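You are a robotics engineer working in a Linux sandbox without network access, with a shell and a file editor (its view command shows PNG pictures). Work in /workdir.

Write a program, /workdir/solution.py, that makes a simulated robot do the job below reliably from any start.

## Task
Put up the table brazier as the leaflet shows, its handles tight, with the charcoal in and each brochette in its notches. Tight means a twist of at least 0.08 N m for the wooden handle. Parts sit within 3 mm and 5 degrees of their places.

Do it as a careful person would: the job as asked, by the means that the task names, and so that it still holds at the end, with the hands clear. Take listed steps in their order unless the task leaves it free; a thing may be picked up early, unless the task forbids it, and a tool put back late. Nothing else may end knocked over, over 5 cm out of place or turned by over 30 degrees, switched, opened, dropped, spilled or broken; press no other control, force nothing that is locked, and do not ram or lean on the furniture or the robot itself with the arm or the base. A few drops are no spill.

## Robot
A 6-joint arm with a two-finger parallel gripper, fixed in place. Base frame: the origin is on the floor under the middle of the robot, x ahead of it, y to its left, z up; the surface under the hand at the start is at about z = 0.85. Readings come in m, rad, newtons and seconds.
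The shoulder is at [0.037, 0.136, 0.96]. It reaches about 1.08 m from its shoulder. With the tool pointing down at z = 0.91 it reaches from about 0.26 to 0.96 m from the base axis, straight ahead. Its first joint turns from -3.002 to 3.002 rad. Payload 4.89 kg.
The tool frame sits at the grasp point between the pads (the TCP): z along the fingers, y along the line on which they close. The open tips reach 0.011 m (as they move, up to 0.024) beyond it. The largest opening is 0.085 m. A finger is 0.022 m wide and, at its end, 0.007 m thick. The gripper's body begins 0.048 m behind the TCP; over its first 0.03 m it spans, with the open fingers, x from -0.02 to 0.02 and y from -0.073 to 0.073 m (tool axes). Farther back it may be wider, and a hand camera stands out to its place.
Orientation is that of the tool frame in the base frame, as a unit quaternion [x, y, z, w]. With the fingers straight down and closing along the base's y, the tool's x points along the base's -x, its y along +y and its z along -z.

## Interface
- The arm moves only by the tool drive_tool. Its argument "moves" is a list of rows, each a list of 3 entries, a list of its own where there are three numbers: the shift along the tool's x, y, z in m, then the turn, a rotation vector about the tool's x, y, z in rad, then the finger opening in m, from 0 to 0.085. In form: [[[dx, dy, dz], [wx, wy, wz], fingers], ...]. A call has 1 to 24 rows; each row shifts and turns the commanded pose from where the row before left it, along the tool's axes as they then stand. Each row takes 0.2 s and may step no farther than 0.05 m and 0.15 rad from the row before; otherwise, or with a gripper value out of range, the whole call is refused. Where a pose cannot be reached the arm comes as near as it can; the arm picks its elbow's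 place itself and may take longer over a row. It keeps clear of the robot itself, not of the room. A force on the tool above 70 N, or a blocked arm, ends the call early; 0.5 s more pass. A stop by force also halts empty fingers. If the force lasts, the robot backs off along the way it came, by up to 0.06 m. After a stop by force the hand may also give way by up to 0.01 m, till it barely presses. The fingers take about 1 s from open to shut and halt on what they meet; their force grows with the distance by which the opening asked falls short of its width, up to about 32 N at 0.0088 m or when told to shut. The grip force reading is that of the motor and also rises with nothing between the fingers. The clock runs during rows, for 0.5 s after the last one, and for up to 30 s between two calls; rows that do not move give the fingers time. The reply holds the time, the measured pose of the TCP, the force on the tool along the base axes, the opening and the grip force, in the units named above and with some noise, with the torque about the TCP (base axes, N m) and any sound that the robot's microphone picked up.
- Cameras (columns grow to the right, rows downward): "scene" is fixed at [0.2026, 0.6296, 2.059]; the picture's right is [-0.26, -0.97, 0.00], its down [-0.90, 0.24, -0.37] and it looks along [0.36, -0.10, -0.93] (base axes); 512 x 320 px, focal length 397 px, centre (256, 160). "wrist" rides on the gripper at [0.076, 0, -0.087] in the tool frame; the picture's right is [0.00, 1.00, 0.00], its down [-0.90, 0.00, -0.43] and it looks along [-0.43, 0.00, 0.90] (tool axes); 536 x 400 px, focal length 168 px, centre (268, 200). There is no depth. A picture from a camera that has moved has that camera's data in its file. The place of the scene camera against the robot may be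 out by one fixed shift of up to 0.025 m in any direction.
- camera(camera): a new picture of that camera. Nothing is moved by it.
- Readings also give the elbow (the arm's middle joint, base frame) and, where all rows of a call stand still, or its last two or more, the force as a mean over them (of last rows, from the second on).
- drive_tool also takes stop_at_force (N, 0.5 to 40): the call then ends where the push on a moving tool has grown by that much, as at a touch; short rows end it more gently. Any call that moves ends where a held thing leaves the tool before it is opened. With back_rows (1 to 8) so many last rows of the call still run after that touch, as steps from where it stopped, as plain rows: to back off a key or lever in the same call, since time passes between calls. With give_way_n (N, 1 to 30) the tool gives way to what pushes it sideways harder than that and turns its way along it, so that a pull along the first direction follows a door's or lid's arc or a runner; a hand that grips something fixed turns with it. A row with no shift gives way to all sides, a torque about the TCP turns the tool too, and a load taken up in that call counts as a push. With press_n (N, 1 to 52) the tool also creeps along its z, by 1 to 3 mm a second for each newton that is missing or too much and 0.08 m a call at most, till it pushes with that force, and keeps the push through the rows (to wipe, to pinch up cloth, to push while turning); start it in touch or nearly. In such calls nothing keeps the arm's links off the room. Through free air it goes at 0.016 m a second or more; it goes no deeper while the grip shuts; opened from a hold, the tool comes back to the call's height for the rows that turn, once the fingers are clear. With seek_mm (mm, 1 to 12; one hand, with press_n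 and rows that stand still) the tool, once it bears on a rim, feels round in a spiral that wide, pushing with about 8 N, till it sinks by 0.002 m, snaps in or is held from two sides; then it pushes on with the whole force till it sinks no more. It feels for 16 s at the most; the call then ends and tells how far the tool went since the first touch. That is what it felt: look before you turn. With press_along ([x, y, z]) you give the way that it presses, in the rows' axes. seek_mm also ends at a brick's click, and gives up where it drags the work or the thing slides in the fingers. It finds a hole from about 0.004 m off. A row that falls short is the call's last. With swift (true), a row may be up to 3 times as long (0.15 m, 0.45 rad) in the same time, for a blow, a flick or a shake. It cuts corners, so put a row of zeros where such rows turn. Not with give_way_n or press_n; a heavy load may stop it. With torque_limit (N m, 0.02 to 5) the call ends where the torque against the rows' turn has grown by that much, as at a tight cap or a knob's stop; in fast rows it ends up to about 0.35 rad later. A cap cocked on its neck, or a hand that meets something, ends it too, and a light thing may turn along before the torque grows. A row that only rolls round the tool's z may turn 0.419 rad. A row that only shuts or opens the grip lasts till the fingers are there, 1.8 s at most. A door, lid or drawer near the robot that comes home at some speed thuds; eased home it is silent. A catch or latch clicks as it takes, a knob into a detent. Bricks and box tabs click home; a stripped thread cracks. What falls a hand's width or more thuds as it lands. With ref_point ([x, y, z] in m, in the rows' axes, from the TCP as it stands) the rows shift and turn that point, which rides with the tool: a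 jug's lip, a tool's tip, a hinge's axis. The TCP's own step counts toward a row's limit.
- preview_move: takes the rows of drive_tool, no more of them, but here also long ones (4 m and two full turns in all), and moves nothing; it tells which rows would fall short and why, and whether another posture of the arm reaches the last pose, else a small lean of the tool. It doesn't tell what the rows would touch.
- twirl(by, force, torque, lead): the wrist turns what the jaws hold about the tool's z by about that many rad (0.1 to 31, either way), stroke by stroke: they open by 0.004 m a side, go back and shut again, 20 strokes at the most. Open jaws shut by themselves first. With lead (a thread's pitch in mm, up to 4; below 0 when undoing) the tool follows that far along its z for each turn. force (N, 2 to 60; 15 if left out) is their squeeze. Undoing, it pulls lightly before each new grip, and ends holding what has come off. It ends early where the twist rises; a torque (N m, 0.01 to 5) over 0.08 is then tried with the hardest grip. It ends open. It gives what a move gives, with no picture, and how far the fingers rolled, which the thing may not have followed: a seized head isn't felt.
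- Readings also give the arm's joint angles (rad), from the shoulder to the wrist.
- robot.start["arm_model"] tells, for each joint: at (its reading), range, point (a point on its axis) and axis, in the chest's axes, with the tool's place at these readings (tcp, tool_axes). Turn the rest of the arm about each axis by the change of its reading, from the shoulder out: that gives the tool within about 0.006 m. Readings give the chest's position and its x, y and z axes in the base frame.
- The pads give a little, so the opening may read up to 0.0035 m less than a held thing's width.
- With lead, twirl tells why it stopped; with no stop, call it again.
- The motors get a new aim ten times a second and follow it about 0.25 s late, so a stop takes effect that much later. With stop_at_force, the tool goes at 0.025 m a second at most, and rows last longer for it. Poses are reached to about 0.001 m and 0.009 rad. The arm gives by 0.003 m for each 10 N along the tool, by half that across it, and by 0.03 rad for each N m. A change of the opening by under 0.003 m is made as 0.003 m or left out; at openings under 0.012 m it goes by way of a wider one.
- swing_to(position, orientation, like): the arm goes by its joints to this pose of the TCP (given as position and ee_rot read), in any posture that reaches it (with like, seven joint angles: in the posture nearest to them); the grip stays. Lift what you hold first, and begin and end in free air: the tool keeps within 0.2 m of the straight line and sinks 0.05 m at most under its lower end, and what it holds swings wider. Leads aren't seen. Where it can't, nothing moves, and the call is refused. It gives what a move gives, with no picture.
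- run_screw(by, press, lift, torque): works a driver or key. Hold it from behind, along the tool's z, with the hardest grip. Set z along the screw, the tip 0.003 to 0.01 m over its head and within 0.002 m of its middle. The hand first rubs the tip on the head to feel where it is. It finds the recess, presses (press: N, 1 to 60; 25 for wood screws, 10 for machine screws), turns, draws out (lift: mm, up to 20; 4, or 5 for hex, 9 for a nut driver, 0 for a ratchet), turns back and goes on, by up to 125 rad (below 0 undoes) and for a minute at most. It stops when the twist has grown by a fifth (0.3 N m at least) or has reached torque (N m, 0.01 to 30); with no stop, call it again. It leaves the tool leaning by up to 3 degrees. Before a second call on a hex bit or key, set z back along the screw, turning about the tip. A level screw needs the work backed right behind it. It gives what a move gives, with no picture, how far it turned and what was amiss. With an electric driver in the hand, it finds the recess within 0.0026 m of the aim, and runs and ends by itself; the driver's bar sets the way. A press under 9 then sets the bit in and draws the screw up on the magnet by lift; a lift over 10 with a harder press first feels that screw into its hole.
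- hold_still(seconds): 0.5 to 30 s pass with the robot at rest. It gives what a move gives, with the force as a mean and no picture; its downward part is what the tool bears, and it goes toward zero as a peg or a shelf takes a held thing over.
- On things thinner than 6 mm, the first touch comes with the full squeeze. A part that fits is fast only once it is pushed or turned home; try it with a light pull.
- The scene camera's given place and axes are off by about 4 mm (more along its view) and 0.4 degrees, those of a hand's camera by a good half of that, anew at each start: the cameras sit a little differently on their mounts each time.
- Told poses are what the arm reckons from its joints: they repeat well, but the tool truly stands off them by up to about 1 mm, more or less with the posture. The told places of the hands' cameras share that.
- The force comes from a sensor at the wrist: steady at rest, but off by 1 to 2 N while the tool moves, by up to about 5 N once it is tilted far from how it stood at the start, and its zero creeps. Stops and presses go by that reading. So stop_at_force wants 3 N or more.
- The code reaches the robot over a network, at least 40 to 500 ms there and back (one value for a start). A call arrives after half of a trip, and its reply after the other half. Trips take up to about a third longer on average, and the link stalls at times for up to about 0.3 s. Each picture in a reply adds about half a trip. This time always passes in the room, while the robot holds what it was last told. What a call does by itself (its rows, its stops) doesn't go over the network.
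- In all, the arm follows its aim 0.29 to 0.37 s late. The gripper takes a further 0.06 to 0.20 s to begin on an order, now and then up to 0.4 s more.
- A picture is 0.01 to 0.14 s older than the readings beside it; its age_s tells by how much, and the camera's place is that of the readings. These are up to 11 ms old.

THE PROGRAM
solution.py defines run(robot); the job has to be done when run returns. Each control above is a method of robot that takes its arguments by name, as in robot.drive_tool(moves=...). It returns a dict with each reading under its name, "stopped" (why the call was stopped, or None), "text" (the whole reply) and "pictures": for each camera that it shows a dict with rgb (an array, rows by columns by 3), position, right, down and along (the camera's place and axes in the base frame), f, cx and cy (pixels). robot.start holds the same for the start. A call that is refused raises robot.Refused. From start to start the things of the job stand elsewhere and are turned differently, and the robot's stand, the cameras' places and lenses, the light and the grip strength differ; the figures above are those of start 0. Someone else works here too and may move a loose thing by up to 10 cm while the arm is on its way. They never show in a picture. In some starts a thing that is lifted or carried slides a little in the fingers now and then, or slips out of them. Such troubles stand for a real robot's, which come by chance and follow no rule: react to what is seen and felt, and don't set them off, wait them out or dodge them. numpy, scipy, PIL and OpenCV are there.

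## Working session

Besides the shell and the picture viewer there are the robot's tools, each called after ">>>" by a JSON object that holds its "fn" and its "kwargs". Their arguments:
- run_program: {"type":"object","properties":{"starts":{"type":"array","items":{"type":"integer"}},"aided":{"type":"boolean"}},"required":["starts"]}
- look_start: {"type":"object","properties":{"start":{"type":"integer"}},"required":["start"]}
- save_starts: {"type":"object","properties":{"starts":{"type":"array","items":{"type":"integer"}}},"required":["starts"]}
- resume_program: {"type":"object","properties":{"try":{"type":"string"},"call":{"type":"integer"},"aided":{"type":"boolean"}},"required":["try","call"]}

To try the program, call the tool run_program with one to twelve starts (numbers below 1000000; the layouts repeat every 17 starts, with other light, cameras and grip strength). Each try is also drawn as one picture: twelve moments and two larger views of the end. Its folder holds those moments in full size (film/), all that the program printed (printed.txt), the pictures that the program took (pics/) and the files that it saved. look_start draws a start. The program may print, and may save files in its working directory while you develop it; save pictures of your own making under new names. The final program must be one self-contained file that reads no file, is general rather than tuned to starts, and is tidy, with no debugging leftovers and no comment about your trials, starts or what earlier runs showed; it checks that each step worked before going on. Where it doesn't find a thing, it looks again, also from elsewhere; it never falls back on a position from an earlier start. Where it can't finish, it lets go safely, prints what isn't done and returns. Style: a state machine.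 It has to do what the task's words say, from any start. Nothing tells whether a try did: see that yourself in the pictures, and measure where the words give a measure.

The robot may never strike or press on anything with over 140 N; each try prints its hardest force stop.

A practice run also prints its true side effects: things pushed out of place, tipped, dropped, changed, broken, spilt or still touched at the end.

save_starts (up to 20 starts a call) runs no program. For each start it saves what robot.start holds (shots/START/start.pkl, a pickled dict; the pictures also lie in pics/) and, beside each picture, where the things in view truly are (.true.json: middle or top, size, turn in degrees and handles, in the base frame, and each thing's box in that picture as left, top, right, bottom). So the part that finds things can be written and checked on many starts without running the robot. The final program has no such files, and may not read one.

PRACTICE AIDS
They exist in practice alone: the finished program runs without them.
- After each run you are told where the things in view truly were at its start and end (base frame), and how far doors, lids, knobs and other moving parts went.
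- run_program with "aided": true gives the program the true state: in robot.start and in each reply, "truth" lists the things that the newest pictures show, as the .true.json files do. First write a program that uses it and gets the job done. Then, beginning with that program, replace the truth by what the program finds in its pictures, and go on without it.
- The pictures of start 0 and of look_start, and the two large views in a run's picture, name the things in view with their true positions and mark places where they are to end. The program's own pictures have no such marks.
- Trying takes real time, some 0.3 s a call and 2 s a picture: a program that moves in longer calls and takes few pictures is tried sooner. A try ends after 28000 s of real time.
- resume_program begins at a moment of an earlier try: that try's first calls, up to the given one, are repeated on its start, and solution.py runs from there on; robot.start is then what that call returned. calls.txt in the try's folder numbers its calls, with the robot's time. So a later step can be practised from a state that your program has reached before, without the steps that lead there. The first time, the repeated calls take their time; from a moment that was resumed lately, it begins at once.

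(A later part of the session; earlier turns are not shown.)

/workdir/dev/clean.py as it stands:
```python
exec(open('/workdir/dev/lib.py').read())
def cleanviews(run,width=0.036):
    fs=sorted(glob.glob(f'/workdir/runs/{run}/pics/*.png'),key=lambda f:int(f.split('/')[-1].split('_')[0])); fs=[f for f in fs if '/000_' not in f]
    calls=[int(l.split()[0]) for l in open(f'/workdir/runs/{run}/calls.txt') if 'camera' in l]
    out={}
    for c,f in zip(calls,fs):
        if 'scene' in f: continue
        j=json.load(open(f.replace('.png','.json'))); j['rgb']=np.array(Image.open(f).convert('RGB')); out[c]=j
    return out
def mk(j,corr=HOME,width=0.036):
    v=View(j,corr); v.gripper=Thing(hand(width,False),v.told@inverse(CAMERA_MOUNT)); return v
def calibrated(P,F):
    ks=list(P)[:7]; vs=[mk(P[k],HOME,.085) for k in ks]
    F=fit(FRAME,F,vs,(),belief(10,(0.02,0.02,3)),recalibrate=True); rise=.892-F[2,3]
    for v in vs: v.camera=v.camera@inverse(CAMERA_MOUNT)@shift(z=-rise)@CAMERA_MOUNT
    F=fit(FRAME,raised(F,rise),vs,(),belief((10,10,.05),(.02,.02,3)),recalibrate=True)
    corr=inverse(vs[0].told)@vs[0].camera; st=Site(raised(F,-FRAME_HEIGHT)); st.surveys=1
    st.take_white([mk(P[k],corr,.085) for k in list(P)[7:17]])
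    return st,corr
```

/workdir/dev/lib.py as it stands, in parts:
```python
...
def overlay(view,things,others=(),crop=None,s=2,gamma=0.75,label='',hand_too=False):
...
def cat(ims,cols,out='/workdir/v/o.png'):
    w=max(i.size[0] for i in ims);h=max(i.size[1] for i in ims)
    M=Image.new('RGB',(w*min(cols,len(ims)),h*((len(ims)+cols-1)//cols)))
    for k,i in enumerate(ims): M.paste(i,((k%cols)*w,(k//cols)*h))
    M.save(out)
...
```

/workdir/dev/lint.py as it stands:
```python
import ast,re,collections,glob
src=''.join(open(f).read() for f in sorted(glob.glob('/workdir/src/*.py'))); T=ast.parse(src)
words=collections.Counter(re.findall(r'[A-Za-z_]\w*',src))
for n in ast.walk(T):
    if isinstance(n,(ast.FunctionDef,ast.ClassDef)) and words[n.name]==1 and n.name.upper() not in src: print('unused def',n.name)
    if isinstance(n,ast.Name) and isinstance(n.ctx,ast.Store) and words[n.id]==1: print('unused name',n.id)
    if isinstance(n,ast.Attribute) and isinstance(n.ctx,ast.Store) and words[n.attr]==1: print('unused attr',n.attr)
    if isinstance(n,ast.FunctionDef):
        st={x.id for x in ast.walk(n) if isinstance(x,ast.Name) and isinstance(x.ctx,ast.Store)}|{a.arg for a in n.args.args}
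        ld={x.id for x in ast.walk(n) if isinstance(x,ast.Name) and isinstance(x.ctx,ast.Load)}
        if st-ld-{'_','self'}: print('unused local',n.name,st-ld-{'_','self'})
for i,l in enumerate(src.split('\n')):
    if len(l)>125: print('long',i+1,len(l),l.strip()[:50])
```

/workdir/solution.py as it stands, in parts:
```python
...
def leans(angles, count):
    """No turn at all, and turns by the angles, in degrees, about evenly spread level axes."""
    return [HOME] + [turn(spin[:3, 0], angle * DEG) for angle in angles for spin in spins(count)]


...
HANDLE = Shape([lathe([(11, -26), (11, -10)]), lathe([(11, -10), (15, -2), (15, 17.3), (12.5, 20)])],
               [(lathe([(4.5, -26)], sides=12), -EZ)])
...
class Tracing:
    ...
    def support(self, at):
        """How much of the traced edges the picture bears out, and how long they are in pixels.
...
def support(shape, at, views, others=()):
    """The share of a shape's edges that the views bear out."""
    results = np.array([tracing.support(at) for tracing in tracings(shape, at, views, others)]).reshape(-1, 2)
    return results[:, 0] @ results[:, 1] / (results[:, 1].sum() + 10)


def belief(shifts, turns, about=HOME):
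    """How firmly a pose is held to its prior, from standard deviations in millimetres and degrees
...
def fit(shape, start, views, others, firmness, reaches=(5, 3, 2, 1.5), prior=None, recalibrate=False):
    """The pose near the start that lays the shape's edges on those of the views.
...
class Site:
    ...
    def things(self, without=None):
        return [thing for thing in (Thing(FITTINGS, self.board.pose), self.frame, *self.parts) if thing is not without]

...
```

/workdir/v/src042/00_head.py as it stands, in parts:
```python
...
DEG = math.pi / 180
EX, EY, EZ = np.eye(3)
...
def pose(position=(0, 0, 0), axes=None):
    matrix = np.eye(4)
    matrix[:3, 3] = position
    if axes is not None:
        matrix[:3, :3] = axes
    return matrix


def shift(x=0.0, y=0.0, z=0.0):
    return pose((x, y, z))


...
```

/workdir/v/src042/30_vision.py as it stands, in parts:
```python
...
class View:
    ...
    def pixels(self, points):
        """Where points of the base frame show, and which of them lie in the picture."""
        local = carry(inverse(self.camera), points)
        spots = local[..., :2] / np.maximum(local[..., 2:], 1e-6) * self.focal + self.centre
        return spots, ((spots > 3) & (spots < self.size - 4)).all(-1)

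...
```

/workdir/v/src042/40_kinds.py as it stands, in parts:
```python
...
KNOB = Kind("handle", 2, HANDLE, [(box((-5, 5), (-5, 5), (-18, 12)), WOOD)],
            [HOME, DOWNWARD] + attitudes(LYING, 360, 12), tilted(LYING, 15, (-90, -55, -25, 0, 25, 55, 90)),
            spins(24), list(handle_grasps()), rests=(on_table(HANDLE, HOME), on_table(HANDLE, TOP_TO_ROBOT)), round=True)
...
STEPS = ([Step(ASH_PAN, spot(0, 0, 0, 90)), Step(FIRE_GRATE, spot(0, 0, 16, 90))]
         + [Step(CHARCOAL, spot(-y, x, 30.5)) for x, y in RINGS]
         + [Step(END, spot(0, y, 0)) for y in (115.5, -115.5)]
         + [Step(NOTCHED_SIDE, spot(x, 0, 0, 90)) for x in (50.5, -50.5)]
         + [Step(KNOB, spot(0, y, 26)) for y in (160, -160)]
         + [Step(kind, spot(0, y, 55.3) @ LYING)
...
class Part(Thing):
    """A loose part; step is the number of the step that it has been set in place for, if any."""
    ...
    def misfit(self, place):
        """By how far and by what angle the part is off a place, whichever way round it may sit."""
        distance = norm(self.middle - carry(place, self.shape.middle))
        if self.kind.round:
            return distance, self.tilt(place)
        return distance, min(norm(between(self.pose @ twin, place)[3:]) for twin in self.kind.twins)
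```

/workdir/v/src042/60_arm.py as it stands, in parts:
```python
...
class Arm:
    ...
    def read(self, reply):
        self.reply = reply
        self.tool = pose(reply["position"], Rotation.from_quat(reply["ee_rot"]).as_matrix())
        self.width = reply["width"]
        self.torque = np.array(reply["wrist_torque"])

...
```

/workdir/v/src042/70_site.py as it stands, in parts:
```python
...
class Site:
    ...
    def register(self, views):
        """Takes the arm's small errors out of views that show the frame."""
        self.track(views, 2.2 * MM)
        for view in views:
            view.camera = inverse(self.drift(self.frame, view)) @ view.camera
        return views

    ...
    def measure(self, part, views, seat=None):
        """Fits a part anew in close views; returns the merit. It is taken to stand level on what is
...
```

View /workdir/runs/042_start100/film.png

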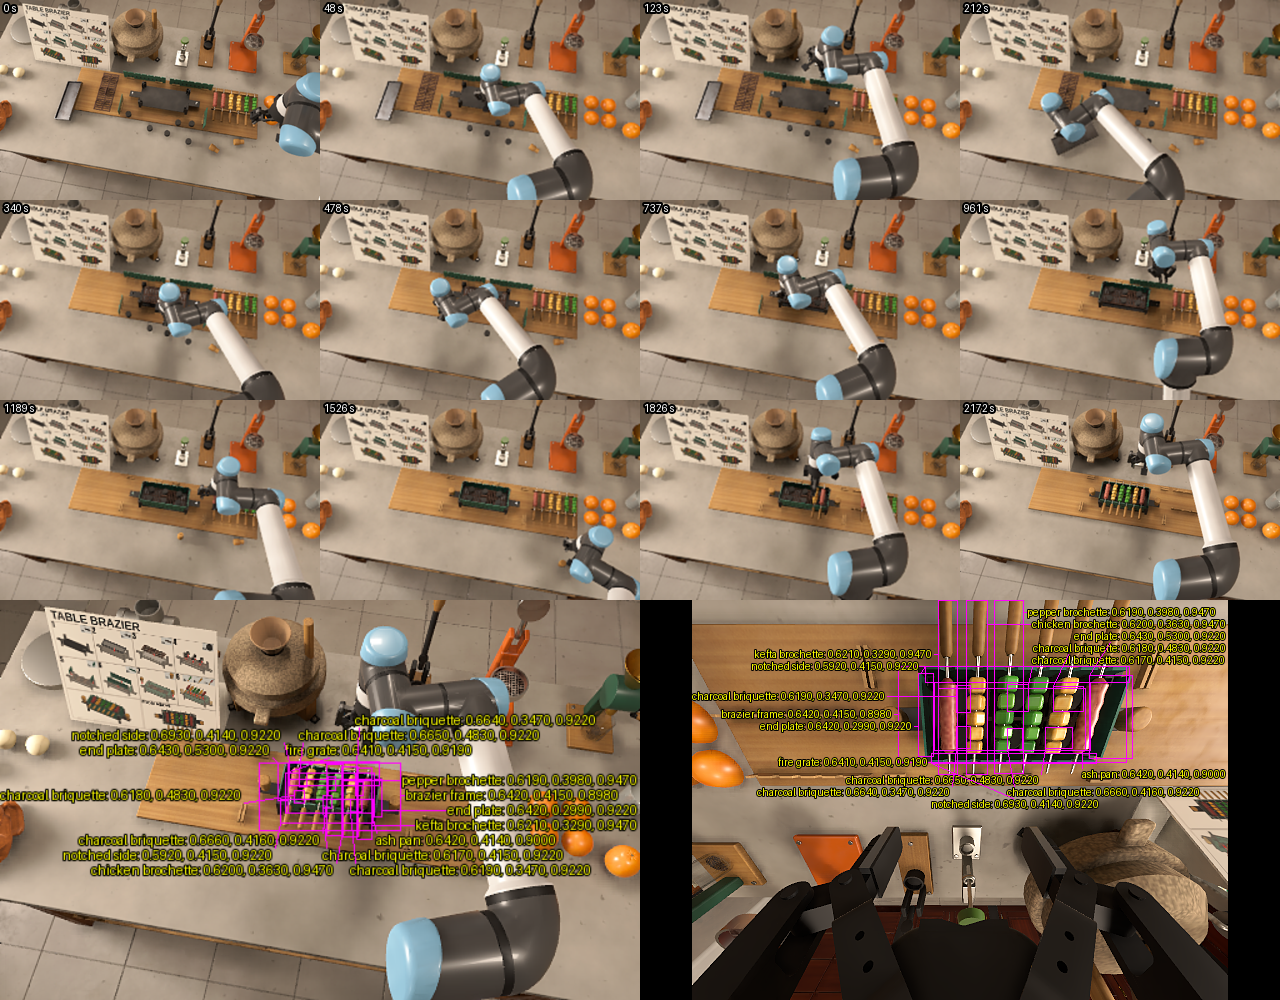

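```bash
cd /workdir && cat > dev/t94.py <<'E'
exec(open('/workdir/dev/clean.py').read())
np.set_printoptions(precision=1)
FR={96:(.592,.315),97:(.692,.365),98:(.742,.365),99:(.592,.315),100:(.642,.415),101:(.742,.365),102:(.642,.365),103:(.642,.365),104:(.692,.415),105:(.742,.365),106:(.792,.365),107:(.692,.315)}
ims=[]
for s,(x,y) in FR.items():
    P=cleanviews(f'042_start{s}'); st,corr=calibrated(P,shift(x,y,.892))
    for k in range(len(STEPS)):
        p=Part(STEPS[k].kind,st.frame.pose@STEPS[k].seat); p.step=k; st.parts.append(p)
    vs=st.register([mk(P[k],corr,.085) for k in list(P)[-4:]]); out=[]
    for p in st.parts[12:]:
        seat=st.seat(p.step); m=st.measure(p,vs,seat if p.kind is not KNOB else None); d,a=p.misfit(seat)
        out.append('%s %.1fmm/%.0f° (%.2f)'%(p.kind.name[:4],d*1e3,a/DEG,m))
    print(s,' | '.join(out))
    v=vs[0]; u,w=v.pixels(st.frame.middle+.03*EZ)[0]; u=int(np.clip(u,200,336)); w=int(np.clip(w,110,290))
    ims.append(overlay(v,[],crop=(u-200,w-110,u+200,w+110),s=1.15,label=str(s)))
cat(ims,3)
E
python3 dev/t94.py; grep -h -c "left the tool\|not in the fingers" runs/042_start*/printed.txt | paste -sd' '; ls -d runs/042_start* | paste -sd' '
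```

```text
96 hand 0.6mm/0° (0.74) | hand 1.0mm/4° (0.66) | keft 0.6mm/0° (0.71) | chic 0.5mm/0° (0.60) | pepp 0.6mm/0° (0.60) | pepp 0.5mm/0° (0.63) | chic 0.3mm/0° (0.60) | keft 0.6mm/0° (0.72)
97 hand 0.6mm/0° (0.76) | hand 0.9mm/1° (0.65) | keft 0.5mm/0° (0.72) | chic 0.3mm/0° (0.61) | pepp 0.9mm/0° (0.62) | pepp 0.3mm/0° (0.62) | chic 0.2mm/0° (0.61) | keft 1.1mm/0° (0.73)
98 hand 0.6mm/1° (0.75) | hand 0.6mm/1° (0.74) | keft 0.4mm/0° (0.76) | chic 0.7mm/0° (0.62) | pepp 0.5mm/0° (0.65) | pepp 0.5mm/0° (0.65) | chic 0.2mm/0° (0.66) | keft 0.6mm/0° (0.77)
99 hand 0.3mm/1° (0.64) | hand 0.7mm/2° (0.69) | keft 0.5mm/0° (0.72) | chic 0.6mm/0° (0.58) | pepp 0.7mm/0° (0.58) | pepp 0.2mm/0° (0.62) | chic 1.4mm/0° (0.57) | keft 0.4mm/0° (0.72)
100 hand 0.4mm/1° (0.77) | hand 0.8mm/0° (0.78) | keft 0.7mm/0° (0.73) | chic 0.9mm/0° (0.61) | pepp 1.4mm/0° (0.64) | pepp 0.6mm/0° (0.64) | chic 0.5mm/0° (0.61) | keft 0.4mm/0° (0.75)
101 hand 0.7mm/1° (0.60) | hand 0.9mm/2° (0.61) | keft 0.8mm/0° (0.71) | chic 0.4mm/0° (0.59) | pepp 0.8mm/0° (0.57) | pepp 0.5mm/0° (0.56) | chic 0.6mm/0° (0.55) | keft 0.2mm/0° (0.71)
102 hand 0.7mm/0° (0.72) | hand 0.6mm/1° (0.69) | keft 0.7mm/0° (0.71) | chic 0.5mm/0° (0.52) | pepp 1.0mm/0° (0.60) | pepp 0.5mm/0° (0.62) | chic 0.3mm/0° (0.60) | keft 0.4mm/0° (0.71)
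103 hand 0.6mm/1° (0.72) | hand 0.6mm/1° (0.70) | keft 0.5mm/0° (0.74) | chic 0.3mm/0° (0.60) | pepp 1.3mm/0° (0.59) | pepp 1.1mm/0° (0.61) | chic 0.9mm/0° (0.59) | keft 0.4mm/0° (0.74)
104 hand 0.7mm/0° (0.65) | hand 2.1mm/6° (0.59) | keft 1.1mm/0° (0.70) | chic 0.7mm/0° (0.57) | pepp 1.1mm/0° (0.57) | pepp 0.2mm/0° (0.58) | chic 1.0mm/0° (0.54) | keft 0.1mm/0° (0.68)
105 hand 0.6mm/1° (0.77) | hand 0.9mm/1° (0.76) | keft 0.7mm/0° (0.73) | chic 0.4mm/0° (0.58) | pepp 0.4mm/0° (0.63) | pepp 0.4mm/0° (0.64) | chic 0.8mm/0° (0.64) | keft 0.8mm/0° (0.75)
106 hand 1.5mm/2° (0.61) | hand 1.7mm/7° (0.50) | keft 0.8mm/0° (0.64) | chic 0.7mm/0° (0.54) | pepp 0.8mm/0° (0.56) | pepp 0.7mm/0° (0.58) | chic 0.4mm/0° (0.56) | keft 1.0mm/0° (0.61)
107 hand 0.8mm/4° (0.63) | hand 1.1mm/3° (0.64) | keft 0.9mm/0° (0.73) | chic 0.6mm/0° (0.59) | pepp 0.6mm/0° (0.59) | pepp 1.5mm/0° (0.64) | chic 0.7mm/0° (0.59) | keft 0.8mm/0° (0.72)
6 0 0 0 0 0 4 1 0 0 2 0
runs/042_start100 runs/042_start101 runs/042_start102 runs/042_start103 runs/042_start104 runs/042_start105 runs/042_start106 runs/042_start107 runs/042_start96 runs/042_start97 runs/042_start98 runs/042_start99
```

View /workdir/v/o.png

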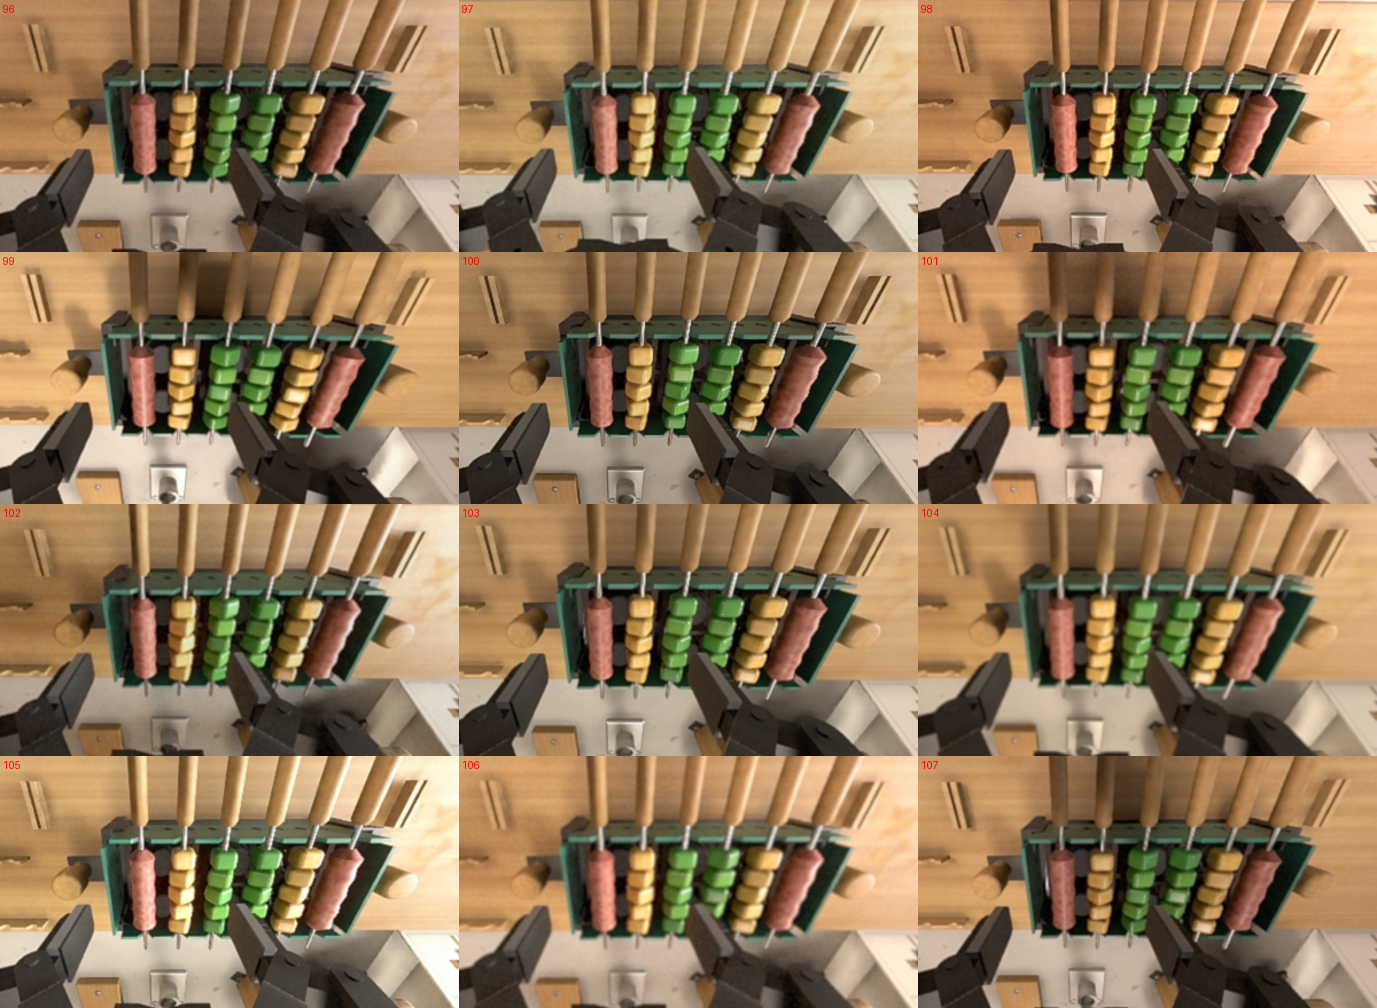

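```bash
cd /workdir && cat > dev/t95.py <<'E'
exec(open('/workdir/dev/clean.py').read())
np.set_printoptions(precision=1)
FR={96:(.592,.315),104:(.692,.415),106:(.792,.365),107:(.692,.315)}
ims=[]
for s,(x,y) in FR.items():
    run=f'042_start{s}'; P=cleanviews(run); st,corr=calibrated(P,shift(x,y,.892))
    tw=[int(l.split()[0]) for l in open(f'/workdir/runs/{run}/calls.txt') if 'twirl' in l]
    for k in range(14):
        p=Part(STEPS[k].kind,st.frame.pose@STEPS[k].seat); p.step=k; st.parts.append(p)
    for step,c in zip((12,13),tw):
        ks=[k for k in P if k>c][:2]; vs=st.register([mk(P[k],corr,.038) for k in ks]); p=st.parts[step]; seat=st.seat(step); others=st.things(p)
        res=[]
        for lean in leans((6,),4):
            at=fit(HANDLE,seat@lean,vs,others,belief(6,12)); q=Part(KNOB,at); d,a=q.misfit(seat); res.append((support(HANDLE,at,vs,others),d*1e3,a/DEG))
        print(s,step,ks,'best free fit: support %.2f, %.1f mm, %.1f deg'%max(res),'| upright support %.2f'%support(HANDLE,seat,vs,others))
        if step==13:
            for v in vs:
                u,w=v.pixels(p.middle)[0]; u=int(u); w=int(w); ims.append(overlay(v,[p],others,crop=(u-60,w-55,u+60,w+55),s=3,label=str(s)))
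cat(ims,4)
E
python3 dev/t95.py; python3 dev/lint.py; cmp solution.py runs/042_start96/solution.py && echo same
```

```text
96 12 [455, 457] best free fit: support 0.74, 0.5 mm, 0.5 deg | upright support 0.68
96 13 [505, 507] best free fit: support 0.67, 0.3 mm, 0.9 deg | upright support 0.62
104 12 [528, 530] best free fit: support 0.66, 1.0 mm, 1.0 deg | upright support 0.55
104 13 [579, 581] best free fit: support 0.63, 2.0 mm, 1.2 deg | upright support 0.46
106 12 [577, 579] best free fit: support 0.75, 1.0 mm, 1.5 deg | upright support 0.61
106 13 [628, 630] best free fit: support 0.60, 0.4 mm, 2.2 deg | upright support 0.57
107 12 [474, 476] best free fit: support 0.75, 0.5 mm, 0.1 deg | upright support 0.70
107 13 [528, 530] best free fit: support 0.71, 1.0 mm, 0.7 deg | upright support 0.60
unused def run
same
```

View /workdir/v/o.png

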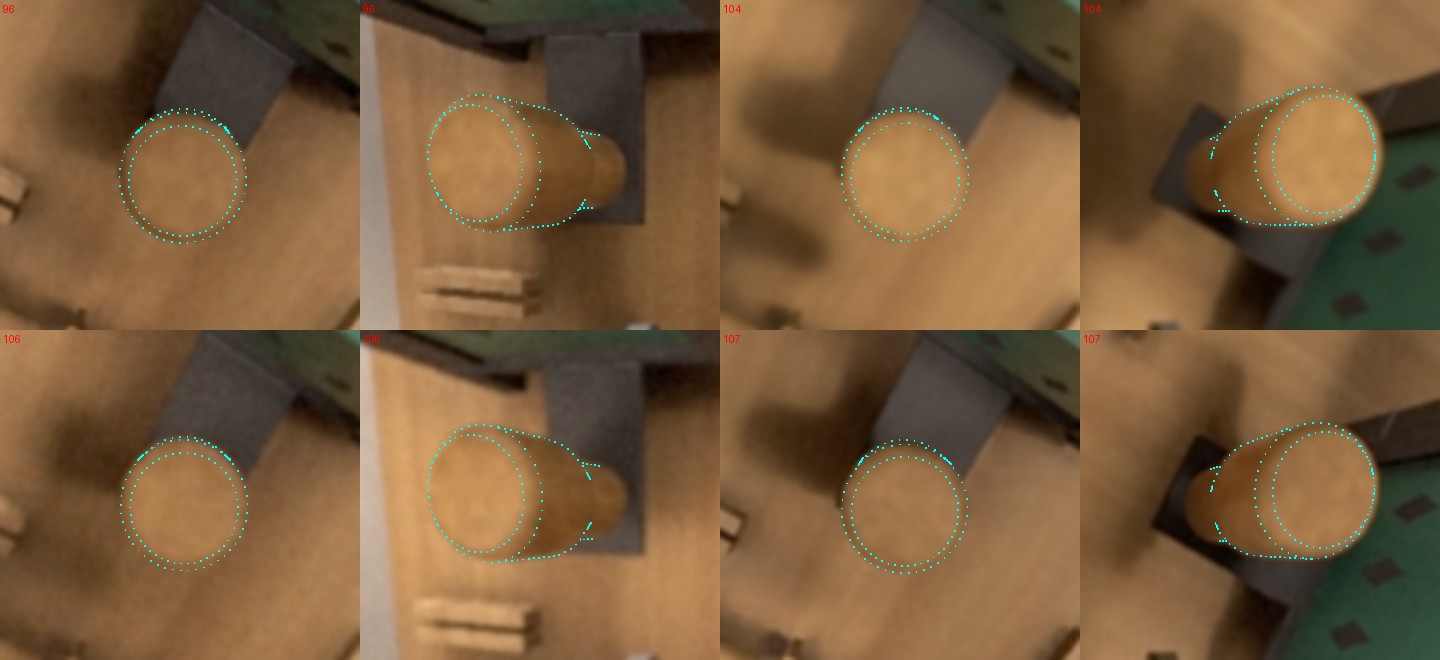

